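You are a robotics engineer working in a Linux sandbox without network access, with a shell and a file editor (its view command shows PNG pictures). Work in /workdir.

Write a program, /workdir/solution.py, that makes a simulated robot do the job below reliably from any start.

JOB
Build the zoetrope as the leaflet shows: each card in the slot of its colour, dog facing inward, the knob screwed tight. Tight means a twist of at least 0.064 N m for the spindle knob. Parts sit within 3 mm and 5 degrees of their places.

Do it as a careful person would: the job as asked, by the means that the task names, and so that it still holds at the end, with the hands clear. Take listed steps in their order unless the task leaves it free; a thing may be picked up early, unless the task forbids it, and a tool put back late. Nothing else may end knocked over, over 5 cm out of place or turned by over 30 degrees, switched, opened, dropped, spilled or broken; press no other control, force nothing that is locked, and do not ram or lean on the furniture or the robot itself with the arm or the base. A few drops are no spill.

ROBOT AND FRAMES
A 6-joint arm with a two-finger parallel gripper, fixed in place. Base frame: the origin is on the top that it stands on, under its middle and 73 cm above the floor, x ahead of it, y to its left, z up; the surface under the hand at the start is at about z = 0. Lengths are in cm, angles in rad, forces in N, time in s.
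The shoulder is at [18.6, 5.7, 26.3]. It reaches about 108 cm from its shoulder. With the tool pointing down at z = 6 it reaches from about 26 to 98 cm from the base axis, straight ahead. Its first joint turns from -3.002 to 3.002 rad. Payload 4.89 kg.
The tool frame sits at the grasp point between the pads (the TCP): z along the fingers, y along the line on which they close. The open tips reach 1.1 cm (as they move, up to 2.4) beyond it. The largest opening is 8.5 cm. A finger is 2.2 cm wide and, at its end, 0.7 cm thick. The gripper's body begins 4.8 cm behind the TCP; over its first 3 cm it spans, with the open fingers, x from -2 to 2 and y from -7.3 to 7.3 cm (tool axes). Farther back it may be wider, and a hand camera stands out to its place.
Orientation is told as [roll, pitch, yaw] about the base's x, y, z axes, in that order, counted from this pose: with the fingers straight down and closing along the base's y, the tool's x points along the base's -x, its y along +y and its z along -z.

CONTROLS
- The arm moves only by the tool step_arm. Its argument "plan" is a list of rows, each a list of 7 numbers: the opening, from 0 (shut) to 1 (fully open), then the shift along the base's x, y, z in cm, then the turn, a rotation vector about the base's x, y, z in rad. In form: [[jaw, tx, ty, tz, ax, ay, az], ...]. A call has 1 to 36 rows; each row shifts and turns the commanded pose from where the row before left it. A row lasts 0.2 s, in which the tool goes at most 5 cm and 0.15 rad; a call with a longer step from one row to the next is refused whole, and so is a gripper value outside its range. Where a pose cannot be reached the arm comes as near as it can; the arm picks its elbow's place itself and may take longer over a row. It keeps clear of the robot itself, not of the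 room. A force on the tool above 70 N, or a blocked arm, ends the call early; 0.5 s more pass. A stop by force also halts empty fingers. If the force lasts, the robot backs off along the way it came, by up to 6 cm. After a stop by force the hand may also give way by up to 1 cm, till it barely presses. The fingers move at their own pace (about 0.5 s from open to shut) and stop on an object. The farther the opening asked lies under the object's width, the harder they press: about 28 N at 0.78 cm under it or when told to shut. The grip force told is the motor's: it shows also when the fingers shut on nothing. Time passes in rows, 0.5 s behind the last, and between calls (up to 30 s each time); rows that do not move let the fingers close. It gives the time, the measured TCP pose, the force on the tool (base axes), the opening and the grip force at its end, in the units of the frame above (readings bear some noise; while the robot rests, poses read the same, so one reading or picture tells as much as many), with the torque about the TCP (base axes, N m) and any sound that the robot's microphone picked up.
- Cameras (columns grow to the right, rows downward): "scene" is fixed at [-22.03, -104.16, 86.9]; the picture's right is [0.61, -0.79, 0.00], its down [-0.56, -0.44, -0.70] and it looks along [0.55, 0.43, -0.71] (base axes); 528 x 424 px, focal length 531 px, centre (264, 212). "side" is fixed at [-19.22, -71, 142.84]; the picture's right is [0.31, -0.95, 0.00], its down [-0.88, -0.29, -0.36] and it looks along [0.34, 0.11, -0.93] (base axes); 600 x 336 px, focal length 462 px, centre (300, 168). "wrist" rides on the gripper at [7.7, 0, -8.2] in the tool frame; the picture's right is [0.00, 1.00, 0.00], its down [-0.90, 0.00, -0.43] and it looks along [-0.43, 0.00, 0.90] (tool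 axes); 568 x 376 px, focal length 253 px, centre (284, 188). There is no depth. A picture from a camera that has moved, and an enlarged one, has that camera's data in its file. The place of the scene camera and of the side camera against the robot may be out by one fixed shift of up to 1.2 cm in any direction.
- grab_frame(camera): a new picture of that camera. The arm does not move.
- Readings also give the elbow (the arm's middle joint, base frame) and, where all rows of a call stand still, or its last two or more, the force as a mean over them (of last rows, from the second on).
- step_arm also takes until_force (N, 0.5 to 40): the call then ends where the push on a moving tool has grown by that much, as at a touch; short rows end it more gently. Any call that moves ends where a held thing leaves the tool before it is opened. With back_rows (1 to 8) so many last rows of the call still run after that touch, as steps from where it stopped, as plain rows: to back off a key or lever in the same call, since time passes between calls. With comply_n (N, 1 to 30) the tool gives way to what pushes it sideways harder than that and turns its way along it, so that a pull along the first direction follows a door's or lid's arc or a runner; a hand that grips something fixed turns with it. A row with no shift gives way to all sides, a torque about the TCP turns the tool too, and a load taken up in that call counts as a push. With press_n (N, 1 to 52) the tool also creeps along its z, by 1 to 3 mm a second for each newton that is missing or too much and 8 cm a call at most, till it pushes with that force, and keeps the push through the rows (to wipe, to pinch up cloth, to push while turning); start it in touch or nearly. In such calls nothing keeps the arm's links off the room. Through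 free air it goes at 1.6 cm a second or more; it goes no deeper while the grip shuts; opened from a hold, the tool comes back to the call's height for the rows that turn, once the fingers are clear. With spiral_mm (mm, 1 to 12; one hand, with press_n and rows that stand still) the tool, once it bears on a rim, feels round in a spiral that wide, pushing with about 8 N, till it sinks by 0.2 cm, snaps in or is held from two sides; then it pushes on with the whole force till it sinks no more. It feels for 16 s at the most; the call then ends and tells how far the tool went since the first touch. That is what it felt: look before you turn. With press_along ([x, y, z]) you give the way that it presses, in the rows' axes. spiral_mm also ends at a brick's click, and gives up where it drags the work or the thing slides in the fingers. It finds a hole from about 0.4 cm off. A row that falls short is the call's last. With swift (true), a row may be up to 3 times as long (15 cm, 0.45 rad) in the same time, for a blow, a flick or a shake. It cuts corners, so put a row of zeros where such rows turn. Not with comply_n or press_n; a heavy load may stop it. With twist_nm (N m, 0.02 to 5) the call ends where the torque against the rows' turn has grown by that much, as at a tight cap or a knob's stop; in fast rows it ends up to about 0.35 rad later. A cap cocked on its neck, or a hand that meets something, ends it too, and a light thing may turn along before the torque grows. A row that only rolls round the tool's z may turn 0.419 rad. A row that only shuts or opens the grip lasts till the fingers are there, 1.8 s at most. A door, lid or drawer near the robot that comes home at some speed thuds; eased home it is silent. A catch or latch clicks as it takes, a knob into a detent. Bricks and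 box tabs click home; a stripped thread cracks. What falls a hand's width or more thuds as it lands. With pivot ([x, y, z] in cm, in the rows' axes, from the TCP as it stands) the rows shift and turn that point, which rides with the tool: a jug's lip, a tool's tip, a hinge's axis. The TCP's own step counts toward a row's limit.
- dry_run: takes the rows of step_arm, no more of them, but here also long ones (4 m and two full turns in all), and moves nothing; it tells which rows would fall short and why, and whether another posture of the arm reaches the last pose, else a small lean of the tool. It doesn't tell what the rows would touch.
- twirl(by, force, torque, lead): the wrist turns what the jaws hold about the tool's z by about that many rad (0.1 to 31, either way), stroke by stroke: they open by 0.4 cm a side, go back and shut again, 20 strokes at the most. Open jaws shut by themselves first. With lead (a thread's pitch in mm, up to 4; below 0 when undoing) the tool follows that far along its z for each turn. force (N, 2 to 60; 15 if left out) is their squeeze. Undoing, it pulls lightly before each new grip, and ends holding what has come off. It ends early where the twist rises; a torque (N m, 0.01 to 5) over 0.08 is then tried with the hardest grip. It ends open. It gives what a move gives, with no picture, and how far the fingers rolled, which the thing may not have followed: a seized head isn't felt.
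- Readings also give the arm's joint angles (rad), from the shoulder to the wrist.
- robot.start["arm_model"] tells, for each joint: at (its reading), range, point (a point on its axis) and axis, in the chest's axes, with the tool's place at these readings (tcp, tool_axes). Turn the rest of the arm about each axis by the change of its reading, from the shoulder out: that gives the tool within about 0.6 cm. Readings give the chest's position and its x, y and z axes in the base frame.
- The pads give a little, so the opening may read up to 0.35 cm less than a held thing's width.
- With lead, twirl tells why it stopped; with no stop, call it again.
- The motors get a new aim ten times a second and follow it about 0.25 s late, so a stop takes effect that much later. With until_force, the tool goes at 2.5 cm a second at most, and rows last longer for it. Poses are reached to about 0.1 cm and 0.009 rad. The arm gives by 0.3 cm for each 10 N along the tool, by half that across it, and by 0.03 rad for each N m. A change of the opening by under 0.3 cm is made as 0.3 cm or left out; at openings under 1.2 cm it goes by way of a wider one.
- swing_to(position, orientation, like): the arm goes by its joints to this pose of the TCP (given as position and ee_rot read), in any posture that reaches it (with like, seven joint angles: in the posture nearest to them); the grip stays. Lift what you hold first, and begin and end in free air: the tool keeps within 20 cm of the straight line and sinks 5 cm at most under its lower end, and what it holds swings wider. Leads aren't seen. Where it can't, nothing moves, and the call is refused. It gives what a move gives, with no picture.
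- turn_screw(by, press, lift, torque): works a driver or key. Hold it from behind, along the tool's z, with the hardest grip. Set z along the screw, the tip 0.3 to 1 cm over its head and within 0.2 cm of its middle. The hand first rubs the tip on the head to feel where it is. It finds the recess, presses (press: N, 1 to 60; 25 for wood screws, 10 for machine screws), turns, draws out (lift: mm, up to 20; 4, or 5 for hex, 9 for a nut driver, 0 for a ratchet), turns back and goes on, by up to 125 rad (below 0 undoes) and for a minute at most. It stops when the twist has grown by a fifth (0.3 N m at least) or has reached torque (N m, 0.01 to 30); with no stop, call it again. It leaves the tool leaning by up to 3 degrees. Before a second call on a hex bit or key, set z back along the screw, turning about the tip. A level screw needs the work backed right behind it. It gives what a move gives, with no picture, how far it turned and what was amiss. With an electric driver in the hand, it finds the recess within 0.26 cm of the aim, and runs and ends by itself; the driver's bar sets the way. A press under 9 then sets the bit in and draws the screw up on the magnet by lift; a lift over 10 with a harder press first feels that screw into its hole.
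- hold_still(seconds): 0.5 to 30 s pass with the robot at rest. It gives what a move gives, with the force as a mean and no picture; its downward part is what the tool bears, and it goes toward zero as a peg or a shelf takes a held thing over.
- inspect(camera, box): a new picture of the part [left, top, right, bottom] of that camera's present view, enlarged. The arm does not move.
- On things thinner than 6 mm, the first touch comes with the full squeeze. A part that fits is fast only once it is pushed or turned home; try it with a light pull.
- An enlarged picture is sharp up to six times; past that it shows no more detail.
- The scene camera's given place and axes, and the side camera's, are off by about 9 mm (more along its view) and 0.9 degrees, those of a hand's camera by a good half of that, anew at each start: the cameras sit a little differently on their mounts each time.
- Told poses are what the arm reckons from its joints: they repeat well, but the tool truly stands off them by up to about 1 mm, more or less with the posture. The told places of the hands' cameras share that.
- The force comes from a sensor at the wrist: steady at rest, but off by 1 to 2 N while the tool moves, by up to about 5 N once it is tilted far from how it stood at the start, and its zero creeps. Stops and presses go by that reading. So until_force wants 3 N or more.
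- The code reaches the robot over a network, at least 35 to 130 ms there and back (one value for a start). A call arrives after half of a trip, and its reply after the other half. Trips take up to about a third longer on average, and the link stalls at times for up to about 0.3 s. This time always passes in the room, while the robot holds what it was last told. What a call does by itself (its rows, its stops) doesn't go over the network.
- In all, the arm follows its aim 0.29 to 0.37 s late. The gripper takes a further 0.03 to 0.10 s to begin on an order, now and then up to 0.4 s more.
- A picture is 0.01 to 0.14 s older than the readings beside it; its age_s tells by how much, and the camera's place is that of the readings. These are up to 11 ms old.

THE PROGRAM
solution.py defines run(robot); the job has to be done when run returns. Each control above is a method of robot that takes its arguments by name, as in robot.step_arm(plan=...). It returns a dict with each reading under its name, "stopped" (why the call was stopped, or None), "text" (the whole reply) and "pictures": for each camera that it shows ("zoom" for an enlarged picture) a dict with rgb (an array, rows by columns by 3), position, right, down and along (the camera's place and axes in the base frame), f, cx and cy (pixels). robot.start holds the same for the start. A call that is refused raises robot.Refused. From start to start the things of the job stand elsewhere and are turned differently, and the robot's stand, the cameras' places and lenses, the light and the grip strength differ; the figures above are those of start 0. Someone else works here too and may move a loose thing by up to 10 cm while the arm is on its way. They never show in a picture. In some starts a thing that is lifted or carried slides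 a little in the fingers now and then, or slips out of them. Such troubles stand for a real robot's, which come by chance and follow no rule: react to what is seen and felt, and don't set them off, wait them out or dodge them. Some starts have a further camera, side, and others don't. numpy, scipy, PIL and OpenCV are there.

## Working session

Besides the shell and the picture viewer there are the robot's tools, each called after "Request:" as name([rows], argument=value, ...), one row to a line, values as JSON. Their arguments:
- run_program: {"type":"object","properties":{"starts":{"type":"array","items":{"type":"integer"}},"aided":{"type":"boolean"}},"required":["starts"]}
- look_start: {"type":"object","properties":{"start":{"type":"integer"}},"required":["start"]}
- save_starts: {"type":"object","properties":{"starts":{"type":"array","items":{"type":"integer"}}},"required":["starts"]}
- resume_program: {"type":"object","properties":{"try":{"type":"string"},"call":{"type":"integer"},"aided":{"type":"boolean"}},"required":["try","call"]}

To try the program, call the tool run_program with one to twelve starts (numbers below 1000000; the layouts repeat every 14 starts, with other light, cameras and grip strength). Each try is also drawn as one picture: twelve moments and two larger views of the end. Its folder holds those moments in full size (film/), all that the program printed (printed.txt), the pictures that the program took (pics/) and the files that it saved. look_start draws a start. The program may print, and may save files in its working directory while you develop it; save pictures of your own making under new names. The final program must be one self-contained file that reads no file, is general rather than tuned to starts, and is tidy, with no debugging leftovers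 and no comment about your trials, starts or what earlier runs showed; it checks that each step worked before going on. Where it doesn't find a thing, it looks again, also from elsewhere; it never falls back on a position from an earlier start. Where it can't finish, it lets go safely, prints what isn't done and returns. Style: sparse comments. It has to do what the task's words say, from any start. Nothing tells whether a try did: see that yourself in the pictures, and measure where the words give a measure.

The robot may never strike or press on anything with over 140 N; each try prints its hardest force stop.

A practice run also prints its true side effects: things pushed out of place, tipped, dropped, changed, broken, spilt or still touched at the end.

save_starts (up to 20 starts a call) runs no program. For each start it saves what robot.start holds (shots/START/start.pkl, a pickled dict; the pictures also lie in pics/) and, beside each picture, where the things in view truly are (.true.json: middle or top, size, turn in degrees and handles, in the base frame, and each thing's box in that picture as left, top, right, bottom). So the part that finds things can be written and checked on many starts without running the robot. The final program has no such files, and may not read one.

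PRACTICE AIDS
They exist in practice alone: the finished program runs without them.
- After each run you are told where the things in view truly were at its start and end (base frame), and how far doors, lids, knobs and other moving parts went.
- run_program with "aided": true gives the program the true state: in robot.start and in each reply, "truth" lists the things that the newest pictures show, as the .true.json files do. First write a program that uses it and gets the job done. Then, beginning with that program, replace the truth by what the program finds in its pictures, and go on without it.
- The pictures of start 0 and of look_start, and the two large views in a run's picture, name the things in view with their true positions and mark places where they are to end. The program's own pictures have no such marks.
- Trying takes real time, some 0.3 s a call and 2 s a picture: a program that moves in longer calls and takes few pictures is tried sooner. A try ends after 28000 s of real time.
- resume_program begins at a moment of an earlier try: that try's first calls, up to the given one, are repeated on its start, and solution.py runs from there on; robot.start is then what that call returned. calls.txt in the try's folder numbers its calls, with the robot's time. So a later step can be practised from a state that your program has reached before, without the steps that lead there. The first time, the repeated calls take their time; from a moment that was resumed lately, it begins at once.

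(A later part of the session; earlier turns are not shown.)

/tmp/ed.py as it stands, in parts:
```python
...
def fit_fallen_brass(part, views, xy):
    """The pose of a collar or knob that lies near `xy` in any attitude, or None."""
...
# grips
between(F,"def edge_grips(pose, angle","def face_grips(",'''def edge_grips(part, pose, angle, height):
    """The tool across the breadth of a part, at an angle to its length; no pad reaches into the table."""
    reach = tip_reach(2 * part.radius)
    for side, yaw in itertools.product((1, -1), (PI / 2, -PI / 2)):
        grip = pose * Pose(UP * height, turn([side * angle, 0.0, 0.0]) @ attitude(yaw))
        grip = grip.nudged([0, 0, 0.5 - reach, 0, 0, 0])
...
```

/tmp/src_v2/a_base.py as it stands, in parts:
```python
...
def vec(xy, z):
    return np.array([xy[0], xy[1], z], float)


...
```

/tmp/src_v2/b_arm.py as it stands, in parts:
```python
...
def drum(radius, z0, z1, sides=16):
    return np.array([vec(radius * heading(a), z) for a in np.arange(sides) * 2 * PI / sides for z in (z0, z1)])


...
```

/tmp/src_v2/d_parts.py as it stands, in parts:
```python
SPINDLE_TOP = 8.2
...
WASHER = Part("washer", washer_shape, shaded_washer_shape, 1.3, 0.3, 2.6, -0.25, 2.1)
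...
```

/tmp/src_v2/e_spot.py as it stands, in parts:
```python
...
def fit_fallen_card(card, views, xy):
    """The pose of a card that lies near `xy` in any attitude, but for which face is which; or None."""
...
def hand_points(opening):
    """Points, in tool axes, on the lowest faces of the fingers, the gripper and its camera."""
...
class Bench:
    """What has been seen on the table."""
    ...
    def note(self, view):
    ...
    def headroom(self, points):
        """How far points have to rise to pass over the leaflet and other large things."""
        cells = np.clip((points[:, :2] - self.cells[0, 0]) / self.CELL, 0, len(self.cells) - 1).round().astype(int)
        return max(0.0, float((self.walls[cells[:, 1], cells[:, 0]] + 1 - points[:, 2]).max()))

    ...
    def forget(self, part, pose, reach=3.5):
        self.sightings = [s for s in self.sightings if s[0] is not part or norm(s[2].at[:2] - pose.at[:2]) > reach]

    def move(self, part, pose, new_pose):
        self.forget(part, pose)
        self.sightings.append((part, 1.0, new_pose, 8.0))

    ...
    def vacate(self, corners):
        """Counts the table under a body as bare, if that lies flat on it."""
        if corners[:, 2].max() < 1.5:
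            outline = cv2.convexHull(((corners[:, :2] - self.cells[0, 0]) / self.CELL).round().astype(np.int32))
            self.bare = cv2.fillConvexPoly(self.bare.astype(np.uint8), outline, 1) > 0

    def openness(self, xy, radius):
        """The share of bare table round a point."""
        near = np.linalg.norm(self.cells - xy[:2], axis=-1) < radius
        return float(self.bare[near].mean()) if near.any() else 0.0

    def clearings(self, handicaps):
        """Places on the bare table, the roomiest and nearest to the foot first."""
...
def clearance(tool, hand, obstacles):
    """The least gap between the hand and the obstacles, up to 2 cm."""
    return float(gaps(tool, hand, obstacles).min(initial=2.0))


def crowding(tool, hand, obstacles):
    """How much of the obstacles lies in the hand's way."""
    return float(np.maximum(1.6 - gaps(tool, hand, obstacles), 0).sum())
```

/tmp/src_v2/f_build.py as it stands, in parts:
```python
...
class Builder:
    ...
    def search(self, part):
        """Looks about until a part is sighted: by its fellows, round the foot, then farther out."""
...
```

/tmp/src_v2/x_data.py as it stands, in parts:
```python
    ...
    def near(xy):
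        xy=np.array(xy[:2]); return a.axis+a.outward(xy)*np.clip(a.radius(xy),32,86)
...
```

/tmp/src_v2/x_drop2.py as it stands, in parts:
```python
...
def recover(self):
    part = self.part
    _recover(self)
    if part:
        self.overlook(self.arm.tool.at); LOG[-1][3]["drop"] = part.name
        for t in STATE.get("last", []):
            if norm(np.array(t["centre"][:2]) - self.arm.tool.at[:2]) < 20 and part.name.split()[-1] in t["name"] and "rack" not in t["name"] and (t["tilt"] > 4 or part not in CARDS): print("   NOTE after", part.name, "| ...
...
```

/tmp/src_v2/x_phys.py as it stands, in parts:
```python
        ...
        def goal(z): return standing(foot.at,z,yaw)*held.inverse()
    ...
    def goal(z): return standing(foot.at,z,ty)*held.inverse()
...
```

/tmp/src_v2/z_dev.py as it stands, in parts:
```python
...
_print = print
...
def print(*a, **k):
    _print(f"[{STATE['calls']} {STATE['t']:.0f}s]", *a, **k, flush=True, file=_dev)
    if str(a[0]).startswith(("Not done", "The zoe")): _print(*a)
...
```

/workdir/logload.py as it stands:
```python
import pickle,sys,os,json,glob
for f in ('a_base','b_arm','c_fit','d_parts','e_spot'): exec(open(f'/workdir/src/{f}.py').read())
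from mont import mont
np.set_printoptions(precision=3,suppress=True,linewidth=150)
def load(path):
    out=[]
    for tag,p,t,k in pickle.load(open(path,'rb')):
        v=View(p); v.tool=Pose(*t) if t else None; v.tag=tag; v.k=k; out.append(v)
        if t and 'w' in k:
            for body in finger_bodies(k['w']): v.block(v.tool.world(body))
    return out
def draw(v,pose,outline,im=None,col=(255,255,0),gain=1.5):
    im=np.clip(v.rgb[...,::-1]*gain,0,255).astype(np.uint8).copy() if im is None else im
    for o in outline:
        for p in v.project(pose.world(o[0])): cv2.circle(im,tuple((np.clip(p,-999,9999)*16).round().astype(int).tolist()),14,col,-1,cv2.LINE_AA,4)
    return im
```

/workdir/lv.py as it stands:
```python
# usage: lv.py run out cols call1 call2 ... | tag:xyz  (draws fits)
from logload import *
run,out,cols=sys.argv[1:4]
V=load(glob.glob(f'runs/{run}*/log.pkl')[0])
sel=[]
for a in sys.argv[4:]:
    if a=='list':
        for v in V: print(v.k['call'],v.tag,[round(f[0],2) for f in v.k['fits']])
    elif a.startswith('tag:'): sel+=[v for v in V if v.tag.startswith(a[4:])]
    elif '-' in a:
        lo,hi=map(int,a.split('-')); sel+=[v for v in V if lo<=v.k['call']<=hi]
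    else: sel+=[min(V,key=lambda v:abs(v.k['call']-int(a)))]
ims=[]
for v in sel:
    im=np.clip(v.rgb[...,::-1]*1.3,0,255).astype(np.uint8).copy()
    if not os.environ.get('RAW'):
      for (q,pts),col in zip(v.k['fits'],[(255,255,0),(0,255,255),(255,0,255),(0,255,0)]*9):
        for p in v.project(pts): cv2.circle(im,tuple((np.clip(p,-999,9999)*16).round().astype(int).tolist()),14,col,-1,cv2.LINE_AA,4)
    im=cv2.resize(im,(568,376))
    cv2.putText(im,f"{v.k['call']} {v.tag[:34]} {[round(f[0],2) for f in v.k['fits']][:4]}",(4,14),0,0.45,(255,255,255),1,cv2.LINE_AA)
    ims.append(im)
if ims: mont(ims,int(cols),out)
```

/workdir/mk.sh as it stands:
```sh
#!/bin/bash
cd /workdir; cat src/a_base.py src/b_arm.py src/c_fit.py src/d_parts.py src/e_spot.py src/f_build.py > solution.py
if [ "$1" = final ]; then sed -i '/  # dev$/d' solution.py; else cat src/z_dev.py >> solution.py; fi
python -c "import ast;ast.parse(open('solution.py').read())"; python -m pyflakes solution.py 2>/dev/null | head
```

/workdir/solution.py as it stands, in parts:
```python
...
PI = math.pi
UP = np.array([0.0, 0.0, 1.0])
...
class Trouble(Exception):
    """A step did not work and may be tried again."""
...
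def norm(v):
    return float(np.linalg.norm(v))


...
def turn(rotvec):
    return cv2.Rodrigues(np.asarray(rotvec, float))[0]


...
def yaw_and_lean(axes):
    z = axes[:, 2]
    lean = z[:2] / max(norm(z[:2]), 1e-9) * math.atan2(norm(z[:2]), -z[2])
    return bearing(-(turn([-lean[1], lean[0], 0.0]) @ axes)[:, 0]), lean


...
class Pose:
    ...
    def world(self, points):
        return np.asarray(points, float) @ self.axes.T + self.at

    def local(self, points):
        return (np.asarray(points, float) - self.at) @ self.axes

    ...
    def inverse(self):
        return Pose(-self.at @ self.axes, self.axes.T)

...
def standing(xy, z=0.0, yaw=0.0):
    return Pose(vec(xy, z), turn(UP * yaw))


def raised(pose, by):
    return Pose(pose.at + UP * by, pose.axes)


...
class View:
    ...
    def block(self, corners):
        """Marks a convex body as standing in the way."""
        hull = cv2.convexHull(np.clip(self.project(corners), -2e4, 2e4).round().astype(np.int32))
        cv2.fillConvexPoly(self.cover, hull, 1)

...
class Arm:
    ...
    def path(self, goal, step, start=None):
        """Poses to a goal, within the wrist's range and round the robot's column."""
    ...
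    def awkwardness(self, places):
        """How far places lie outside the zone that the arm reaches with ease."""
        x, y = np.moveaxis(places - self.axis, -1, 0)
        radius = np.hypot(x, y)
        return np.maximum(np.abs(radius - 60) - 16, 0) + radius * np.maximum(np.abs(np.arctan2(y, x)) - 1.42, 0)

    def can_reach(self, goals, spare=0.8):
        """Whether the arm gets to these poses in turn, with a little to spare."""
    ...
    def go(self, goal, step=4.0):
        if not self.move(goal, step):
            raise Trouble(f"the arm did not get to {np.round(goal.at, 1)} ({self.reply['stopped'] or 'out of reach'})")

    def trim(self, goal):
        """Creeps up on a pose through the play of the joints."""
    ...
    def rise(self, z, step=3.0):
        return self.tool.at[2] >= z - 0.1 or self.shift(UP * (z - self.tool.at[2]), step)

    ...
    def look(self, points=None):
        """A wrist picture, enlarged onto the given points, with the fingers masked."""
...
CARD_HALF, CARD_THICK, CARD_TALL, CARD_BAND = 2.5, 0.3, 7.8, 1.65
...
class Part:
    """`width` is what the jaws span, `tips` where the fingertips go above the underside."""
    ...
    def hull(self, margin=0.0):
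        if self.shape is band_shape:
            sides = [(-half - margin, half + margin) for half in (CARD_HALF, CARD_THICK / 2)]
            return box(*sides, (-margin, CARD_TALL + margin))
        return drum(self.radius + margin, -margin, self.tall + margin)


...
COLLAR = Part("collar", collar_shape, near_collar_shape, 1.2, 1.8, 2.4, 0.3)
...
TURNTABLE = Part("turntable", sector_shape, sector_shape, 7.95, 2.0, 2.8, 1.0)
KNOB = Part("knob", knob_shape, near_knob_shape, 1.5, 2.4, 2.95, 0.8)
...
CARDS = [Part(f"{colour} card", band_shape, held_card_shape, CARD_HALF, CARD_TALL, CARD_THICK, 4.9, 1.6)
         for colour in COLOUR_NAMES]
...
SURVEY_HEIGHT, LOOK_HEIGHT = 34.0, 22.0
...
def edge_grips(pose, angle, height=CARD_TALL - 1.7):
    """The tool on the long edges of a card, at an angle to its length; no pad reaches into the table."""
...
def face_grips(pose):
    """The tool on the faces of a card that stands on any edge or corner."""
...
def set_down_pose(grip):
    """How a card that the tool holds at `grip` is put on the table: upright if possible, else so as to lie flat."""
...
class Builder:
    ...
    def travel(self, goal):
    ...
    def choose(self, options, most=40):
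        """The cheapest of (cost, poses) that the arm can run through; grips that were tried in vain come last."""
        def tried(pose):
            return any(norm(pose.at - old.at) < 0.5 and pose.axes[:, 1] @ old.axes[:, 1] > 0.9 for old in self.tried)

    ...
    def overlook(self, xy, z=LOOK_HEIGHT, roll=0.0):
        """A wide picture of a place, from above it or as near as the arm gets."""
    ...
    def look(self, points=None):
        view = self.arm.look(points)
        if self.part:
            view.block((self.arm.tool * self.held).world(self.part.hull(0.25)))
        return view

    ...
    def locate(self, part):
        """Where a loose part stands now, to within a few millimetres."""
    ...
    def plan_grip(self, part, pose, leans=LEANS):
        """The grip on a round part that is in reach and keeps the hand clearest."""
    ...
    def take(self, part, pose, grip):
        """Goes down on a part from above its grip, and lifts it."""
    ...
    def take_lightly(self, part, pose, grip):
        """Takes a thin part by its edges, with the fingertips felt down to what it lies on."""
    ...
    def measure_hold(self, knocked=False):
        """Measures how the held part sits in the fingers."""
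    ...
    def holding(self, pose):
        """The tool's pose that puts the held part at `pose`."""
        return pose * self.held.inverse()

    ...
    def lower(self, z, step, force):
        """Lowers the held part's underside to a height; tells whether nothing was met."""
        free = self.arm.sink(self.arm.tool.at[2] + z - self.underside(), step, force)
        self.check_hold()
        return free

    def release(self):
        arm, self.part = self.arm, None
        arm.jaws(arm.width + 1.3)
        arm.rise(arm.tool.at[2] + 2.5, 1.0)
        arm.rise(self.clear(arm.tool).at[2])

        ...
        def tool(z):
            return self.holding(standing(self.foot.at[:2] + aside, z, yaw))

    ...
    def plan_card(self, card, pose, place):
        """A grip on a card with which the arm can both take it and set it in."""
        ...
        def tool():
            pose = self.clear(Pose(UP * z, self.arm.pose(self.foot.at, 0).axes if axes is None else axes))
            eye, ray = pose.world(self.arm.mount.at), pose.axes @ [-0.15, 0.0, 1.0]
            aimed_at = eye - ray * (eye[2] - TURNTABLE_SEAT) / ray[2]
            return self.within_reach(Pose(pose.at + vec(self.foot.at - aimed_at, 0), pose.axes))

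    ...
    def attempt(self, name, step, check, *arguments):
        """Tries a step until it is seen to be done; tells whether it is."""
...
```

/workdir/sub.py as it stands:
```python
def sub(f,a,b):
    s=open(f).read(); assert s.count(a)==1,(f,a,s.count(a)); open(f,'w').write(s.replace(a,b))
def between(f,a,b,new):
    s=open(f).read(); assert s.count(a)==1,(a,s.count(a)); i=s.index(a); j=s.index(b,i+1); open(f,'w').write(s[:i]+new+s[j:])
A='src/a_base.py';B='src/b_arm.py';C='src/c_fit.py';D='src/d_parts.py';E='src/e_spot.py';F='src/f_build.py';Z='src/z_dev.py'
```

```bash
cd /workdir && python - <<'E'
s=open('/tmp/ed.py').read()
s=s.replace('''def edge_grips(part, pose, angle, height):
    """The tool across the breadth of a part, at an angle to its length; no pad reaches into the table."""''','''def edge_grips(part, pose, angle, share=0.78):
    """The tool across a part at a share of its length and an angle to it; no pad reaches into the table."""''').replace("Pose(UP * height, turn([side","Pose(UP * share * part.tall, turn([side")
s+='''
sub(F,\'\'\'def set_down_pose(grip):
    """How a card that the tool holds at `grip` is put on the table: upright if possible, else so as to lie flat."""\'\'\',\'\'\'def set_down_pose(part, grip):
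    """How a part that the tool holds at `grip` is put on the table: upright if possible, else so as to lie flat."""\'\'\')
sub(F,"corners = CARDS[0].hull() @ axes.T","corners = part.hull() @ axes.T")
sub(F,\'\'\'        lift = self.headroom(arm.path(above, 2.0)) if norm(goal.at[:2] - arm.tool.at[:2]) > 8 else 0.0
        if lift and arm.can_reach([raised(arm.tool, lift), raised(above, lift)]):
            print("   lift", lift)  # dev
            arm.rise(arm.tool.at[2] + lift)
            above = raised(above, lift)
        arm.go(above, 2.5 if self.part else 4.0)
\'\'\',\'\'\'        lift, far = self.headroom(arm.path(above, 2.0)), norm(goal.at[:2] - arm.tool.at[:2]) > 8
        if lift and far and arm.can_reach([raised(arm.tool, lift), raised(above, lift)]):
            print("   lift", lift)  # dev
            arm.rise(arm.tool.at[2] + lift)
            above, lift = raised(above, lift), 0.0
        if lift: print("   guarded", lift, far)  # dev
        arm.go(above, 2.5 if self.part else 4.0, **({"until_force": 10.0} if lift else {}))
\'\'\')
sub(B,\'\'\'    def go(self, goal, step=4.0):
        if not self.move(goal, step):\'\'\',\'\'\'    def go(self, goal, step=4.0, **options):
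        if not self.move(goal, step, **options):\'\'\')
sub(F,\'\'\'            rough = self.locate(part)
            grip = self.plan_grip(part, rough)
\'\'\',\'\'\'            rough = self.locate(part)
            if self.stray and part in (COLLAR, KNOB):
                rough = self.stand_up(part, rough) or rough
            grip = self.plan_grip(part, rough)
\'\'\')
sub(F,\'\'\'            self.tried.append(grip)
\'\'\',\'\'\'            self.tried.append(grip)
            self.stray = rough
\'\'\')
sub(F,"self.stray = self.stand_up(card)","self.stray = self.stand_up(card, self.stray)")
s=open(F).read()
a=s.index("    def stand_up(self, card):"); b=s.index("    def plan_card(self")
s=s[:a]+s[b:]
new=\'\'\'    # Fallen parts

    def stand_up(self, part, rough):
        """Moves a stray card, collar or knob until it stands upright; gives its pose, or None if it is not seen."""
        arm, self.stray = self.arm, rough
        edgewise = Part(part.name, band_shape, None, CARD_HALF, CARD_TALL, 2 * CARD_HALF, CARD_TALL - 2.4)
        for _ in range(8):
            xy, views, close_views = self.stray.world(UP * part.tall / 2), [], []
            for roll in (-2.1, 0.0, 2.1):
                views.append(self.overlook(xy, LOOK_HEIGHT, roll))
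                if part in CARDS:
                    views[-1].block(self.wheel.world(TURNTABLE.hull()))
                else:
                    close_views.append(self.look(standing(xy).world(part.hull(2.5))))
            pose = fit_fallen_card(part, views, xy) if part in CARDS else fit_fallen_brass(part, close_views, xy)
            print("   fallen", pose and (pose.world(UP * part.tall / 2), pose.axes[2]))  # dev
            if not pose or pose.axes[2, 2] > 0.997:
                return pose and standing(pose.at, pose.at[2], pose.yaw)
            for view in views:
                self.note(view)
            self.bench.forget(part, pose, self.bench.HALF)
            self.bench.vacate(pose.world(part.hull(0.8)))
            self.stray, grip = pose, self.plan_stray_grip(part, pose)
            place = self.plan_clearing(part, pose.inverse() * grip, xy)
            if abs(grip.axes[:, 1] @ pose.axes[:, 0]) > 0.5:
                self.take_lightly(edgewise if part in CARDS else part, pose, grip)
            else:
                arm.opening = 2.0
                self.travel(raised(grip, 6.0))
                self.take(part, pose, grip)
            self.travel(raised(self.holding(place), 2.0))
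            arm.trim(raised(self.holding(place), 1.0))
            self.lower(place.at[2] - 0.6, 0.08, 3.0)
            self.release()
            self.stray = place
        raise Trouble(f"the {part.name} does not stand up")

    def plan_stray_grip(self, part, pose):
        """The clearest grip on a fallen part; one that can stand it up at once is preferred."""
        obstacles, options = self.obstacles(pose.world(UP * part.tall / 2), part.tall / 2 + 1.6), []
        span, shares = 2 * part.radius + 1.0, (0.59, 0.41, 0.78, 0.22) if part in CARDS else (0.78,)
        grips = [(0.0, span, grip) for angle in (0.0, 0.4, PI / 4) for grip in edge_grips(part, pose, angle)]
        grips += [(1.0, span, grip) for angle in (0.6, PI / 4, 1.2, PI / 2, 1.9, 2.5)
                  for share in shares for grip in edge_grips(part, pose, angle, share)]
        grips += [(1.0, 2.0, grip) for grip in face_grips(pose) if part in CARDS]
        for cost, opening, grip in grips:
            hand, inside = hand_points(opening), pose.inverse() * grip
            rest = set_down_pose(part, inside)
            if (rest * inside).world(hand)[:, 2].min() > -0.5:
                cost += 3 * (1 - rest.axes[2, 2]) + 6 * (1 + grip.axes[2, 2])
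                options.append((cost + crowding(grip, hand, obstacles), [grip]))
        chosen = self.choose(options)
        if not chosen:
            raise Trouble("it lies where it cannot be taken")
        return chosen[0]

    def plan_clearing(self, part, grip, near):
        """Where on the bare table a part so gripped can be stood, or else laid to be taken anew."""
        cells, rest, hand = self.bench.cells, set_down_pose(part, grip), hand_points(2 * part.radius + 1.0)
        handicaps = 0.7 * self.arm.awkwardness(cells) + 0.04 * np.linalg.norm(cells - near[:2], axis=-1)
        for xy in itertools.islice(self.bench.clearings(handicaps), 10):
            obstacles, options = self.obstacles(xy, 0.0), []
            for yaw in np.arange(12) * PI / 6:
                place = standing(xy, 0.0, yaw) * rest
                tools = [place * grip, *(edge_grips(part, place, PI / 4) if abs(rest.axes[2, 1]) > 0.9 else ())]
                if self.headroom(tools) < 2 and min(clearance(tool, hand, obstacles) for tool in tools) > 1.5:
                    options.append((max(abs(self.arm.roll(xy, yaw_and_lean(tool.axes)[0])) for tool in tools), tools))
            chosen = self.choose(options)
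            if chosen:
                return chosen[0] * grip.inverse()
        raise Trouble(f"there is no room to set the {part.name} down")

\'\'\'
s=s.replace("    # The spindle\\n",new+"    # The spindle\\n")
open(F,'w').write(s)
sub(Z,\'print("   edge grip", r.at, r.axes[:, 2], a[0].local(r.at))\',\'print("   edge grip", r.at, r.axes[:, 2], a[1].local(r.at))\')
sub(Z,\'yaw_and_lean((r * a[0]).axes)\',\'yaw_and_lean((r * a[1]).axes)\')
'''
open('/tmp/ed.py','w').write(s)
E
PYTHONPATH=.:$PYTHONPATH python /tmp/ed.py && ./mk.sh final && awk 'length>120' solution.py; grep -n "vec(xy, 1.3)" src/e_spot.py
```

```text
157:        return Pose(vec(xy, 1.3) + x[:3], Rotation.from_euler("ZX", x[3:] + start).as_matrix()) * Pose(-UP * 1.2)
159:    misfit, best = patch_misfit(views, (ORANGE, YELLOW, BRASS), vec(xy, 1.3)), (0.12, None)
```

```bash
cd /workdir && cat > /tmp/ed.py <<'E'
from sub import *
sub(E,'''        """Whether a sighting can be a part; the leaflet has pictures of them all."""
        part, _, pose, _ = sighting
        return self.headroom(vec(pose.at, 0.0)[None]) < 9 + 2 * part.radius
''','''        """Whether a sighting can be a part, and not its picture on the leaflet."""
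        part, _, pose, _ = sighting
        return part not in (WASHER, COLLAR, KNOB) or self.openness(pose.at, 6.0) > 0.05
''')
E
PYTHONPATH=.:$PYTHONPATH python /tmp/ed.py
cat > t_real.py <<'E'
from logload import *
for run in sorted(glob.glob('runs/042_*'))+sorted(glob.glob('runs/034_*'))[:4]:
    import re
    V=load(run+'/log.pkl'); foot=np.array(re.search(r'calibrated \[(.*?)\]',open(run+'/dev.txt').read()).group(1).split(),float)
    b=Bench(foot); T=[]
    for v in V:
        if v.tag.startswith('overlook/survey') and v.k['call']<120:
            for z in (1.0, 4.0, SPINDLE_TOP + 1.5): v.block(standing(foot).world(drum(1.8, z, 0.0)))
            b.note(v); T+=v.k['truth'] or []
    out=[]
    for part,score,pose,sc in b.sightings:
        if part in (WASHER,KNOB):
            true=any(norm(np.array(t['centre'][:2])-pose.at[:2])<2.5 and any(n in t['name'] for n in('washer','knob','collar')) for t in T)
            out.append((true,round(b.openness(pose.at,6.0),2)))
    print(run[5:], 'true min',min([o for t,o in out if t],default=None),'false',sorted(o for t,o in out if not t))
E
python t_real.py
```

```text
042_start72 true min 0.65 false []
042_start73 true min 0.65 false [0.0]
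042_start74 true min 0.67 false [0.0, 0.11]
042_start75 true min 0.64 false [0.0, 0.07]
042_start76 true min 0.66 false [0.0, 0.0, 0.23]
042_start77 true min 0.66 false [0.0, 0.05]
042_start78 true min 0.66 false [0.0, 0.07]
042_start79 true min 0.66 false []
042_start80 true min 0.67 false [0.0, 0.0, 0.0]
042_start81 true min 0.65 false [0.16]
042_start82 true min 0.65 false []
042_start83 true min 0.66 false [0.0, 0.23]
034_start54 true min 0.64 false []
034_start61 true min 0.65 false [0.06]
034_start62 true min 0.65 false [0.22]
```

```bash
cd /workdir && sed -i 's/self.openness(pose.at, 6.0) > 0.05/self.openness(pose.at, 6.0) > 0.15/' src/e_spot.py && cat > src/x_brass.py <<'E'

DROPS = {"collar": 3, "knob": 3}
def build(self):
    self.attempt("the foot", self.prepare, lambda: self.bench is not None)
    for part in (COLLAR, KNOB):
        ok = self.attempt(part.name, self.pick, lambda part: self.part is part, part)
        _print(part.name, "picked" if ok else "FAILED")
        if ok:
            self.measure_hold()
            if part is COLLAR:
                self.recover()
Builder.build = build
E
./mk.sh; cat src/x_drop2.py src/x_brass.py >> solution.py
```

```text
(no output)
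```

Request:
run_program(starts=[0,1,2,3], aided=true)

```text
start 0: the program ran to its end; ended at 1161 s after 772 calls; force stops 0; side effects: zoe knob is still touched; zoe knob was dropped, not set down; zoe collar was dropped, not set down; picture: runs/053_start0/film.png
truly, at the start (base frame, cm): zoetrope foot middle [30.5, -55.3, 4.1], turned 112.0 degrees; picture card middle [34.9, -38.5, 5.5], turned -89.0 degrees; picture card middle [39.6, -68.7, 5.5], turned -90.0 degrees; picture card middle [39.7, -30.4, 5.5], turned -89.0 degrees; picture card middle [44.6, -76.7, 5.5], turned -90.0 degrees; picture card middle [34.7, -30.5, 5.5], turned -89.0 degrees; picture card middle [44.6, -68.7, 5.5], turned -90.0 degrees; picture card middle [39.6, -76.7, 5.5], turned -90.0 degrees; picture card middle [39.9, -38.4, 5.5], turned -89.0 degrees; slotted turntable middle [37.5, -93.0, 1.4], turned 8.0 degrees; rim ring middle [33.5, -13.5, 0.7], turned 114.0 degrees; bearing collar middle [17.6, -33.8, 0.9], turned -31.0 degrees; nylon washer middle [24.6, -74.5, 2.3], turned 55.0 degrees; nylon washer middle [21.4, -79.1, 2.3], turned 55.0 degrees; spindle knob middle [42.9, -60.7, 1.2], turned -108.0 degrees; card rack middle [37.3, -34.5, 1.5], turned -89.0 degrees
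truly, at the end (base frame, cm): zoetrope foot middle [30.5, -55.3, 4.1], turned 112.0 degrees; picture card middle [39.6, -68.7, 5.5], turned -90.0 degrees; picture card middle [44.6, -76.7, 5.5], turned -90.0 degrees; picture card middle [34.7, -30.5, 5.5], turned -89.0 degrees; picture card middle [44.6, -68.7, 5.5], turned -90.0 degrees; picture card middle [39.6, -76.7, 5.5], turned -90.0 degrees; picture card middle [39.9, -38.4, 5.5], turned -89.0 degrees; slotted turntable middle [37.5, -93.0, 1.4], turned 8.0 degrees; rim ring middle [33.5, -13.5, 0.7], turned 114.0 degrees; bearing collar middle [25.9, -47.2, 0.9], turned 2.0 degrees; nylon washer middle [24.6, -74.5, 2.3], turned 55.0 degrees; nylon washer middle [21.4, -79.1, 2.3], turned 55.0 degrees; spindle knob middle [16.0, -64.4, 13.7], turned -9.0 degrees; peg block middle [23.0, -76.8, 1.3], turned -125.0 degrees; card rack middle [42.1, -72.7, 1.5], turned -90.0 degrees; card rack middle [37.3, -34.5, 1.5], turned -89.0 degrees
collar picked
knob picked

start 1: the program ran to its end; ended at 904 s after 716 calls; force stops 0; side effects: zoe collar was dropped, not set down; zoe knob was dropped, not set down; picture: runs/053_start1/film.png
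truly, at the start (base frame, cm): zoetrope foot middle [29.4, -48.2, 4.1], turned -11.0 degrees; picture card middle [24.7, -33.7, 5.5], turned -78.0 degrees; picture card middle [29.6, -64.4, 5.5], turned -77.0 degrees; picture card middle [27.9, -24.9, 5.5], turned -78.0 degrees; picture card middle [36.2, -71.0, 5.5], turned -77.0 degrees; picture card middle [23.0, -25.9, 5.5], turned -78.0 degrees; picture card middle [34.4, -63.2, 5.5], turned -77.0 degrees; picture card middle [31.4, -72.2, 5.5], turned -77.0 degrees; picture card middle [29.6, -32.7, 5.5], turned -78.0 degrees; slotted turntable middle [43.8, -89.9, 1.4], turned -118.0 degrees; rim ring middle [28.8, -7.1, 0.7], turned 178.0 degrees; bearing collar middle [45.5, -57.6, 0.9], turned -47.0 degrees; nylon washer middle [18.6, -66.2, 2.3], turned 102.0 degrees; nylon washer middle [19.8, -71.7, 2.3], turned 102.0 degrees; spindle knob middle [15.2, -59.5, 1.2], turned -63.0 degrees; card rack middle [26.3, -29.3, 1.5], turned -78.0 degrees
truly, at the end (base frame, cm): zoetrope foot middle [29.4, -48.2, 4.1], turned -11.0 degrees; picture card middle [24.7, -33.7, 5.5], turned -78.0 degrees; picture card middle [29.6, -64.4, 5.5], turned -77.0 degrees; picture card middle [27.9, -24.9, 5.5], turned -78.0 degrees; picture card middle [36.2, -71.0, 5.5], turned -77.0 degrees; picture card middle [23.0, -25.9, 5.5], turned -78.0 degrees; picture card middle [34.4, -63.2, 5.5], turned -77.0 degrees; picture card middle [31.4, -72.2, 5.5], turned -77.0 degrees; picture card middle [29.6, -32.7, 5.5], turned -78.0 degrees; slotted turntable middle [43.8, -89.9, 1.4], turned -118.0 degrees; rim ring middle [28.8, -7.1, 0.7], turned 178.0 degrees; bearing collar middle [37.2, -52.7, 0.9], turned -44.0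 degrees; nylon washer middle [18.6, -66.2, 2.3], turned 102.0 degrees; nylon washer middle [19.8, -71.7, 2.3], turned 102.0 degrees; spindle knob middle [23.9, -58.9, 1.2], turned 171.0 degrees; peg block middle [19.2, -69.0, 1.3], turned -78.0 degrees
collar picked
knob FAILED

start 2: the program ran to its end; ended at 518 s after 396 calls; force stops 0; side effects: zoe knob is still touched; zoe knob was dropped, not set down; zoe collar was dropped, not set down; picture: runs/053_start2/film.png
truly, at the start (base frame, cm): zoetrope foot middle [51.8, -19.1, 4.1], turned -39.0 degrees; picture card middle [49.6, -0.8, 5.5], turned -59.0 degrees; picture card middle [68.0, -24.5, 5.5], turned -39.0 degrees; picture card middle [49.8, 8.6, 5.5], turned -59.0 degrees; picture card middle [77.4, -25.7, 5.5], turned -39.0 degrees; picture card middle [45.5, 6.1, 5.5], turned -59.0 degrees; picture card middle [71.1, -20.6, 5.5], turned -39.0 degrees; picture card middle [74.2, -29.6, 5.5], turned -39.0 degrees; picture card middle [53.9, 1.8, 5.5], turned -59.0 degrees; slotted turntable middle [90.3, -39.2, 1.4], turned 166.0 degrees; rim ring middle [29.2, 17.0, 0.7], turned 136.0 degrees; bearing collar middle [57.4, -5.3, 0.9], turned -129.0 degrees; nylon washer middle [44.4, -35.2, 2.3], turned 154.0 degrees; nylon washer middle [49.4, -37.6, 2.3], turned 154.0 degrees; spindle knob middle [63.8, -13.0, 1.2], turned 37.0 degrees; peg block middle [46.9, -36.4, 1.3], turned -26.0 degrees
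truly, at the end (base frame, cm): zoetrope foot middle [51.8, -19.1, 4.1], turned -39.0 degrees; picture card middle [49.6, -0.8, 5.5], turned -59.0 degrees; picture card middle [68.0, -24.5, 5.5], turned -39.0 degrees; picture card middle [49.8, 8.6, 5.5], turned -59.0 degrees; picture card middle [77.4, -25.7, 5.5], turned -39.0 degrees; picture card middle [45.5, 6.1, 5.5], turned -59.0 degrees; picture card middle [71.1, -20.6, 5.5], turned -39.0 degrees; picture card middle [74.2, -29.6, 5.5], turned -39.0 degrees; picture card middle [53.9, 1.8, 5.5], turned -59.0 degrees; slotted turntable middle [90.3, -39.2, 1.4], turned 166.0 degrees; rim ring middle [29.2, 17.0, 0.7], turned 136.0 degrees; bearing collar middle [54.8, -10.3, 0.9], turned -162.0 degrees; nylon washer middle [44.4, -35.2, 2.3], turned 154.0 degrees; nylon washer middle [49.4, -37.6, 2.3], turned 154.0 degrees; spindle knob middle [63.9, -38.3, 13.7], turned 94.0 degrees; card rack middle [72.7, -25.1, 1.5], turned -39.0 degrees
collar picked
knob picked

start 3: the program ran to its end; ended at 615 s after 464 calls; force stops 0; side effects: zoe knob was dropped, not set down; zoe collar was dropped, not set down; picture: runs/053_start3/film.png
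truly, at the start (base frame, cm): zoetrope foot middle [12.8, -57.1, 4.1], turned 100.0 degrees; picture card middle [32.7, -44.8, 5.5], turned -97.0 degrees; picture card middle [32.0, -72.7, 5.5], turned -77.0 degrees; picture card middle [38.6, -37.4, 5.5], turned -97.0 degrees; picture card middle [38.7, -79.3, 5.5], turned -77.0 degrees; picture card middle [33.6, -36.8, 5.5], turned -97.0 degrees; picture card middle [36.9, -71.6, 5.5], turned -77.0 degrees; picture card middle [33.8, -80.5, 5.5], turned -77.0 degrees; picture card middle [37.7, -45.4, 5.5], turned -97.0 degrees; slotted turntable middle [15.7, -91.9, 1.4], turned 37.0 degrees; rim ring middle [42.8, -17.2, 0.7], turned 55.0 degrees; bearing collar middle [32.7, -58.7, 0.9], turned -113.0 degrees; nylon washer middle [21.3, -69.5, 2.3], turned 75.0 degrees; nylon washer middle [19.8, -74.9, 2.3], turned 75.0 degrees; spindle knob middle [25.0, -38.0, 1.2], turned -55.0 degrees; card rack middle [35.6, -41.1, 1.5], turned -97.0 degrees
truly, at the end (base frame, cm): zoetrope foot middle [12.8, -57.1, 4.1], turned 100.0 degrees; picture card middle [32.7, -44.8, 5.5], turned -97.0 degrees; picture card middle [32.0, -72.7, 5.5], turned -77.0 degrees; picture card middle [38.6, -37.4, 5.5], turned -97.0 degrees; picture card middle [38.7, -79.3, 5.5], turned -77.0 degrees; picture card middle [33.6, -36.8, 5.5], turned -97.0 degrees; picture card middle [36.9, -71.6, 5.5], turned -77.0 degrees; picture card middle [33.8, -80.5, 5.5], turned -77.0 degrees; picture card middle [37.7, -45.4, 5.5], turned -97.0 degrees; slotted turntable middle [15.7, -91.9, 1.4], turned 37.0 degrees; rim ring middle [42.8, -17.2, 0.7], turned 55.0 degrees; bearing collar middle [33.5, -56.8, 0.9], turned -158.0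 degrees; nylon washer middle [21.3, -69.5, 2.3], turned 75.0 degrees; nylon washer middle [19.8, -74.9, 2.3], turned 75.0 degrees; spindle knob middle [13.4, -48.2, 1.2], turned -30.0 degrees; card rack middle [35.6, -41.1, 1.5], turned -97.0 degrees
collar picked
knob FAILED
```

```bash
cd /workdir && for s in 1 3; do echo "== $s"; grep -E "DROPPED|NOTE|fallen|Trouble|edge grip|clearing|lifted|guarded|Traceback|Error" runs/053_start$s/dev.txt | cut -c1-190 | tail -48; done
```

```text
== 1
[119 137s] DROPPED collar from [ 39.93 -54.31   0.05] at [ 35.22 -51.54  15.15]
[119 137s] Trouble with collar: it slipped out of the fingers
[125 143s]    NOTE after collar | bearing collar [37.2, -52.7, 0.9] 0
[140 157s]    fallen (array([ 37.29, -52.75,   1.03]), array([0., 0., 1.]))
[154 183s]    lifted 2.23 37.0
[157 187s] DROPPED collar from [ 37.3  -52.74   0.13] at [ 37.3  -52.71  15.12]
[157 187s] Trouble with collar: it slipped out of the fingers
[163 196s]    NOTE after collar | bearing collar [37.2, -52.7, 0.9] 0
[178 211s]    fallen (array([ 37.28, -52.73,   0.99]), array([0., 0., 1.]))
[188 232s]    lifted 2.23 36.6
[205 260s]    NOTE after collar | bearing collar [37.2, -52.7, 0.9] 0
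[218 277s]    lifted 2.96 36.7
[221 282s] DROPPED knob from [ 15.2  -59.54   0.  ] at [ 18.21 -57.16  15.64]
[221 282s] Trouble with knob: it slipped out of the fingers
[227 287s]    NOTE after knob | spindle knob [16.3, -58.5, 1.2] 0
[242 302s]    fallen (array([ 16.31, -58.51,   1.35]), array([0., 0., 1.]))
[256 324s]    lifted 2.99 36.7
[259 328s] DROPPED knob from [ 16.29 -58.47   0.15] at [ 22.19 -53.83  15.59]
[259 328s] Trouble with knob: it slipped out of the fingers
[265 333s]    NOTE after knob | spindle knob [19.3, -55.4, 1.2] 0
[280 348s]    fallen (array([ 19.3 , -55.47,   1.4 ]), array([0., 0., 1.]))
[294 370s] Trouble with knob: it slipped out of the fingers
[300 376s]    NOTE after knob | spindle knob [23.9, -58.9, 1.2] 180
[315 392s]    fallen None
[335 422s]    fallen (array([ 23.98, -58.93,   0.45]), array([0., 0., 1.]))
[355 446s]    fallen (array([ 23.97, -58.91,   0.41]), array([0., 0., 1.]))
[375 474s]    fallen (array([ 23.98, -58.93,   0.38]), array([0., 0., 1.]))
[379 479s] Trouble with knob: the knob is not to be made out from close by
[398 502s]    fallen (array([ 23.99, -58.91,   0.4 ]), array([0., 0., 1.]))
[418 526s]    fallen (array([ 23.99, -58.93,   0.4 ]), array([0., 0., 1.]))
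[438 549s]    fallen (array([ 23.98, -58.93,   0.36]), array([0., 0., 1.]))
[458 576s]    fallen (array([ 23.95, -58.93,   0.45]), array([0., 0., 1.]))
[463 588s] Trouble with knob: the knob is not to be made out from close by
[482 613s]    fallen (array([ 23.95, -58.92,   0.37]), array([0., 0., 1.]))
[502 639s]    fallen (array([ 23.96, -58.92,   0.4 ]), array([0., 0., 1.]))
[522 663s]    fallen (array([ 23.98, -58.91,   0.39]), array([0., 0., 1.]))
[542 693s]    fallen (array([ 23.99, -58.91,   0.42]), array([0., 0., 1.]))
[546 700s] Trouble with knob: the knob is not to be made out from close by
[565 721s]    fallen (array([ 23.97, -58.92,   0.39]), array([0., 0., 1.]))
[585 745s]    fallen (array([ 23.98, -58.95,   0.39]), array([0., 0., 1.]))
[605 768s]    fallen (array([ 23.98, -58.9 ,   0.42]), array([0., 0., 1.]))
[625 792s]    fallen (array([ 23.97, -58.92,   0.41]), array([0., 0., 1.]))
[629 800s] Trouble with knob: the knob is not to be made out from close by
[648 820s]    fallen (array([ 23.98, -58.93,   0.41]), array([0., 0., 1.]))
[668 844s]    fallen (array([ 23.96, -58.91,   0.42]), array([0., 0., 1.]))
[688 868s]    fallen (array([ 24.  , -58.94,   0.4 ]), array([0., 0., 1.]))
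[708 892s]    fallen (array([ 23.97, -58.92,   0.43]), array([0., 0., 1.]))
[712 899s] Trouble with knob: the knob is not to be made out from close by
== 3
[77 89s]    lifted 2.37 26.7
[80 94s] DROPPED collar from [ 32.64 -58.77   0.  ] at [ 29.15 -58.48  15.23]
[80 94s] Trouble with collar: it slipped out of the fingers
[86 100s]    NOTE after collar | bearing collar [31.6, -58.6, 0.9] 0
[101 116s]    fallen (array([ 31.56, -58.68,   0.97]), array([0., 0., 1.]))
[110 133s]    lifted 2.39 26.5
[113 137s] DROPPED collar from [ 31.54 -58.66   0.07] at [ 31.61 -58.66  15.29]
[113 137s] Trouble with collar: it slipped out of the fingers
[119 144s]    NOTE after collar | bearing collar [31.6, -58.6, 0.9] 0
[134 160s]    fallen (array([ 31.56, -58.69,   0.9 ]), array([0., 0., 1.]))
[143 176s]    lifted 2.31 27.1
[146 181s] DROPPED collar from [ 31.56 -58.66   0.  ] at [ 26.8  -58.36  15.1 ]
[146 181s] Trouble with collar: it slipped out of the fingers
[152 187s]    NOTE after collar | bearing collar [33.5, -56.7, 0.9] 0
[167 202s]    fallen (array([ 33.49, -56.87,   0.93]), array([0., 0., 1.]))
[181 225s]    lifted 2.24 26.5
[196 250s]    NOTE after collar | bearing collar [33.5, -56.8, 0.9] 0
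[212 272s]    lifted 2.96 27.2
[215 276s] DROPPED knob from [ 25.04 -38.08   0.  ] at [ 25.02 -38.    15.62]
[215 276s] Trouble with knob: it slipped out of the fingers
[221 283s]    NOTE after knob | spindle knob [13.4, -48.2, 1.2] 180
[236 300s]    fallen None
[262 336s]    fallen (array([ 13.37, -48.27,   1.19]), array([ 0.,  0., -1.]))
[263 336s] Trouble with knob: it lies where it cannot be taken
[295 382s]    fallen (array([ 13.36, -48.26,   1.2 ]), array([ 0.,  0., -1.]))
[296 382s] Trouble with knob: it lies where it cannot be taken
[328 427s]    fallen (array([ 13.37, -48.28,   1.17]), array([ 0.,  0., -1.]))
[329 427s] Trouble with knob: it lies where it cannot be taken
[361 473s]    fallen (array([ 13.34, -48.27,   1.2 ]), array([ 0.,  0., -1.]))
[362 473s] Trouble with knob: it lies where it cannot be taken
[394 519s]    fallen (array([ 13.39, -48.27,   1.18]), array([ 0.,  0., -1.]))
[395 519s] Trouble with knob: it lies where it cannot be taken
[427 564s]    fallen (array([ 13.37, -48.25,   1.23]), array([ 0.,  0., -1.]))
[428 564s] Trouble with knob: it lies where it cannot be taken
[460 610s]    fallen (array([ 13.38, -48.28,   1.21]), array([ 0.,  0., -1.]))
[461 610s] Trouble with knob: it lies where it cannot be taken
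```

```bash
cd /workdir && for s in 0 2; do echo "== $s"; grep -E "DROPPED|NOTE|fallen|Trouble|edge grip|clearing|guarded|Traceback|Error" runs/053_start$s/dev.txt | cut -c1-150 | tail -60; done; grep -E "^\[236 " runs/053_start3/dev.txt | cut -c1-120
```

```text
== 0
[84 91s]    fallen None
[101 118s] DROPPED collar from [ 17.58 -33.85   0.  ] at [ 24.31 -45.12  15.23]
[101 118s] Trouble with collar: it slipped out of the fingers
[107 124s]    NOTE after collar | bearing collar [23.1, -43.3, 0.9] 0
[122 140s]    fallen (array([ 23.15, -43.27,   0.88]), array([0., 0., 1.]))
[138 165s] DROPPED collar from [ 23.15 -43.29  -0.02] at [ 27.08 -49.53  15.13]
[138 165s] Trouble with collar: it slipped out of the fingers
[144 171s]    NOTE after collar | bearing collar [25.8, -47.5, 0.9] 0
[159 186s]    fallen (array([ 25.8 , -47.55,   0.86]), array([0., 0., 1.]))
[176 212s] DROPPED collar from [ 25.79 -47.55  -0.04] at [ 25.85 -47.66  15.16]
[176 212s] Trouble with collar: it slipped out of the fingers
[182 218s]    NOTE after collar | bearing collar [25.8, -47.6, 0.9] 0
[197 234s]    fallen (array([ 25.8 , -47.59,   0.9 ]), array([0., 0., 1.]))
[228 282s]    NOTE after collar | bearing collar [25.8, -47.6, 0.9] 0
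[248 308s] DROPPED knob from [ 42.92 -60.75   0.  ] at [ 40.56 -59.73  15.61]
[248 308s] Trouble with knob: it slipped out of the fingers
[254 314s]    NOTE after knob | spindle knob [42.3, -60.4, 1.2] 0
[269 329s]    fallen (array([ 42.28, -60.39,   1.27]), array([0., 0., 1.]))
[281 350s] DROPPED knob from [ 42.26 -60.41   0.07] at [ 37.69 -58.39  15.88]
[281 350s] Trouble with knob: it slipped out of the fingers
[287 356s]    NOTE after knob | spindle knob [39.1, -61.7, 1.4] 69
[302 372s]    fallen (array([ 39.15, -61.72,   1.24]), array([0.  , 0.97, 0.25]))
[303 372s]    edge grip [ 38.98 -62.57   3.23] [ 0.02  0.12 -0.99] [-0.    1.71  2.54]
[304 372s]    clearing [ 16.71 -63.73   1.5 ] [-0.  1. -0.] (3.141592653589793, array([ 0.37, -0.  ]))
[335 429s]    fallen (array([ 15.23, -63.87,   1.45]), array([0.  , 1.  , 0.03]))
[336 429s]    edge grip [ 13.3  -63.85   2.8 ] [ 0.69 -0.01 -0.73] [-0.    1.29  3.17]
[337 429s]    clearing [ 14.31 -50.53   0.  ] [ 0. -0.  1.] (-1.5707963267948966, array([0.  , 0.79]))
[377 498s]    fallen (array([ 14.36, -50.63,   2.24]), array([ 0.,  0., -1.]))
[378 498s]    edge grip [ 14.36 -49.54   3.04] [ 0.  -0.6 -0.8] [ 0.   -1.1   0.41]
[379 498s]    clearing [ 17.31 -64.33   1.5 ] [ 0. -1.  0.] (-2.386254366735549e-32, array([-0.93,  0.  ]))
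[415 566s]    fallen (array([ 15.17, -64.33,   1.44]), array([-0.,  1., -0.]))
[416 566s]    edge grip [ 17.13 -64.34   2.73] [-0.71  0.   -0.71] [0.   1.29 3.17]
[417 566s]    clearing [ 14.31 -50.53   0.  ] [0. 0. 1.] (-2.0943951023931957, array([-0.39, -0.68]))
[453 628s]    fallen (array([ 14.34, -50.48,   2.17]), array([ 0.,  0., -1.]))
[454 628s]    edge grip [ 14.34 -49.38   2.97] [ 0.  -0.6 -0.8] [ 0.   -1.1   0.41]
[455 628s]    clearing [ 17.15 -64.93   1.5 ] [ 0. -1.  0.] (-0.523598775598299, array([-0.8 ,  0.46]))
[489 692s]    fallen (array([ 15.38, -63.8 ,   1.39]), array([0.  , 1.  , 0.01]))
[490 692s]    edge grip [ 17.06 -64.81   2.7 ] [-0.6   0.36 -0.71] [-0.    1.29  3.17]
[491 692s]    clearing [ 14.31 -50.53  -0.  ] [ 0. -0.  1.] (-2.0943951023931957, array([-0.39, -0.68]))
[531 760s]    fallen (array([ 14.38, -50.4 ,   1.3 ]), array([0., 0., 1.]))
[548 786s] DROPPED knob from [ 14.34 -50.39   0.1 ] at [ 14.4  -50.39  15.75]
[548 786s] Trouble with knob: it slipped out of the fingers
[554 792s]    NOTE after knob | spindle knob [22.8, -50.2, 1.2] 180
[569 806s]    fallen (array([ 22.83, -50.18,   1.22]), array([ 0.,  0., -1.]))
[570 806s]    edge grip [ 22.83 -49.09   2.56] [ 0.  -0.6 -0.8] [ 0.   -1.1  -0.15]
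[571 806s]    clearing [ 16.71 -65.37   1.5 ] [ 0. -1.  0.] (-1.0471975511965976, array([-0.46,  0.8 ]))
[609 873s]    fallen (array([ 16.27, -64.72,   1.48]), array([ 0.  ,  1.  , -0.01]))
[610 873s]    edge grip [ 15.29 -63.01   2.76] [ 0.36 -0.62 -0.7 ] [0.   1.29 3.17]
[611 873s]    clearing [ 14.31 -50.53   0.  ] [ 0. -0.  1.] (-1.5707963267948968, array([0.  , 0.79]))
[647 939s]    fallen (array([ 14.31, -50.62,   2.25]), array([ 0.,  0., -1.]))
[648 939s]    edge grip [ 14.31 -49.52   3.04] [ 0.  -0.6 -0.8] [ 0.   -1.1   0.41]
[649 939s]    clearing [ 17.15 -64.93   1.5 ] [ 0. -1.  0.] (-0.523598775598299, array([-0.8 ,  0.46]))
[683 1003s]    fallen (array([ 15.31, -63.88,   1.43]), array([-0.  ,  1.  ,  0.03]))
[684 1003s]    edge grip [ 15.84 -64.2    3.28] [ 0.03 -0.02 -1.  ] [-0.    1.83  1.87]
[687 1003s]    clearing [ 15.35 -49.93   1.5 ] [-0.  1.  0.] (0.5235987755982989, array([ 0., -0.]))
[722 1078s]    fallen (array([ 14.37, -50.51,   1.45]), array([0.  , 1.  , 0.05]))
[723 1078s]    edge grip [ 12.73 -51.47   2.84] [ 0.58  0.34 -0.74] [-0.    1.29  3.17]
[724 1078s]    clearing [ 16.11 -64.33  -0.  ] [-0.  0.  1.] (-1.5707963267948972, array([-0.  ,  0.79]))
[757 1138s]    fallen (array([ 16.07, -64.41,   1.33]), array([0., 0., 1.]))
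== 2
[81 90s] DROPPED collar from [57.3  -5.22  0.  ] at [ 54.85 -11.11  15.08]
[81 90s] Trouble with collar: it slipped out of the fingers
[87 98s]    NOTE after collar | bearing collar [55.8, -8.9, 0.9] 0
[102 114s]    fallen None
[122 138s]    fallen (array([55.79, -8.85,  0.96]), array([0., 0., 1.]))
[135 156s] DROPPED collar from [55.78 -8.88  0.06] at [ 54.3  -12.8   15.22]
[135 156s] Trouble with collar: it slipped out of the fingers
[141 165s]    NOTE after collar | bearing collar [54.9, -10.3, 0.9] 0
[156 180s]    fallen (array([ 54.83, -10.29,   0.96]), array([0., 0., 1.]))
[168 202s] DROPPED collar from [ 54.89 -10.28   0.06] at [ 54.84 -10.25  15.21]
[168 202s] Trouble with collar: it slipped out of the fingers
[174 210s]    NOTE after collar | bearing collar [54.9, -10.3, 0.9] 0
[189 225s]    fallen (array([ 54.86, -10.23,   0.88]), array([0., 0., 1.]))
[215 271s]    NOTE after collar | bearing collar [54.8, -10.3, 0.9] 0
[230 290s] DROPPED knob from [ 63.8  -12.98   0.  ] at [ 61.64 -14.14  15.66]
[230 290s] Trouble with knob: it slipped out of the fingers
[236 295s]    NOTE after knob | spindle knob [63.1, -13.3, 1.2] 0
[251 310s]    fallen None
[271 338s]    fallen (array([ 63.12, -13.29,   1.39]), array([0., 0., 1.]))
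[288 364s] DROPPED knob from [ 63.04 -13.28   0.19] at [ 58.75 -15.58  15.74]
[288 364s] Trouble with knob: it slipped out of the fingers
[294 370s]    NOTE after knob | spindle knob [57.4, -28.1, 1.4] 71
[309 385s]    fallen (array([ 57.43, -28.03,   1.37]), array([0.  , 0.98, 0.22]))
[310 385s]    edge grip [ 56.57 -29.42   3.06] [ 0.28  0.45 -0.85] [0.   1.29 3.17]
[311 385s]    clearing [ 63.78 -38.27  -0.  ] [ 0. -0.  1.] (-0.523598775598299, array([ 0.68, -0.39]))
[350 459s]    fallen (array([ 63.87, -38.31,   1.33]), array([0., 0., 1.]))
[364 481s] DROPPED knob from [ 63.85 -38.29   0.13] at [ 63.76 -38.33  15.71]
[364 481s] Trouble with knob: it slipped out of the fingers
[370 486s]    NOTE after knob | spindle knob [63.9, -38.3, 1.2] 0
[385 501s]    fallen (array([ 63.84, -38.3 ,   1.31]), array([0., 0., 1.]))
[236 300s]    brass [0. 0.] 0.191 [ 33.49 -56.91  -1.44] [0. 0. 1.]
[236 300s]    brass [0.  1.6] 0.228 [ 33.46 -55.68   0.36] [-0.03 -1.   -0.02]
[236 300s]    brass [1.  1.6] 0.214 [ 32.45 -56.36   0.14] [ 0.9  -0.43  0.02]
[236 300s]    brass [2.1 1.6] 0.229 [ 32.43 -57.49   0.23] [ 0.86  0.51 -0.02]
[236 300s]    brass [3.1 1.6] 0.216 [ 33.53 -58.07   0.18] [-0.05  1.    0.03]
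[236 300s]    brass [4.2 1.6] 0.231 [ 34.55 -57.48   0.35] [-0.86  0.51  0.01]
[236 300s]    brass [5.2 1.6] 0.212 [ 34.49 -56.25   0.04] [-0.85 -0.52  0.02]
[236 300s]    brass [0.  3.1] 0.191 [ 33.49 -56.91   1.87] [ 0. -0. -1.]
[236 300s]    fallen None
```

```bash
cd /workdir && sed -n '/^\[5[0-9] /,/^\[85 /p' runs/053_start0/dev.txt | cut -c1-130 | head -30; grep -E "^\[(102|122|251|271) " runs/053_start2/dev.txt | grep -E "brass \[0. 0.\]|3.1\]|fallen" | cut -c1-120; grep -h "brass" runs/053_start0/dev.txt | awk '{print $1}' | sort -u | wc -l; RAW=1 python lv.py 053_start2 /tmp/a.png 3 91-102 240-251
```

```text
[102 114s]    brass [0. 0.] 0.167 [ 63.79 -12.97   1.36] [0. 0. 1.]
[102 114s]    fallen None
[122 138s]    brass [0. 0.] 0.085 [55.79 -8.85  0.06] [0. 0. 1.]
[122 138s]    fallen (array([55.79, -8.85,  0.96]), array([0., 0., 1.]))
[251 310s]    brass [0. 0.] 0.191 [ 54.8  -10.26  -1.38] [0. 0. 1.]
[251 310s]    brass [0.  3.1] 0.191 [ 54.8  -10.26   1.94] [ 0. -0. -1.]
[251 310s]    fallen None
[271 338s]    brass [0. 0.] 0.039 [ 63.12 -13.29   0.19] [0. 0. 1.]
[271 338s]    brass [0.  3.1] 0.04 [ 63.12 -13.29   3.5 ] [ 0. -0. -1.]
[271 338s]    fallen (array([ 63.12, -13.29,   1.39]), array([0., 0., 1.]))
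18
```

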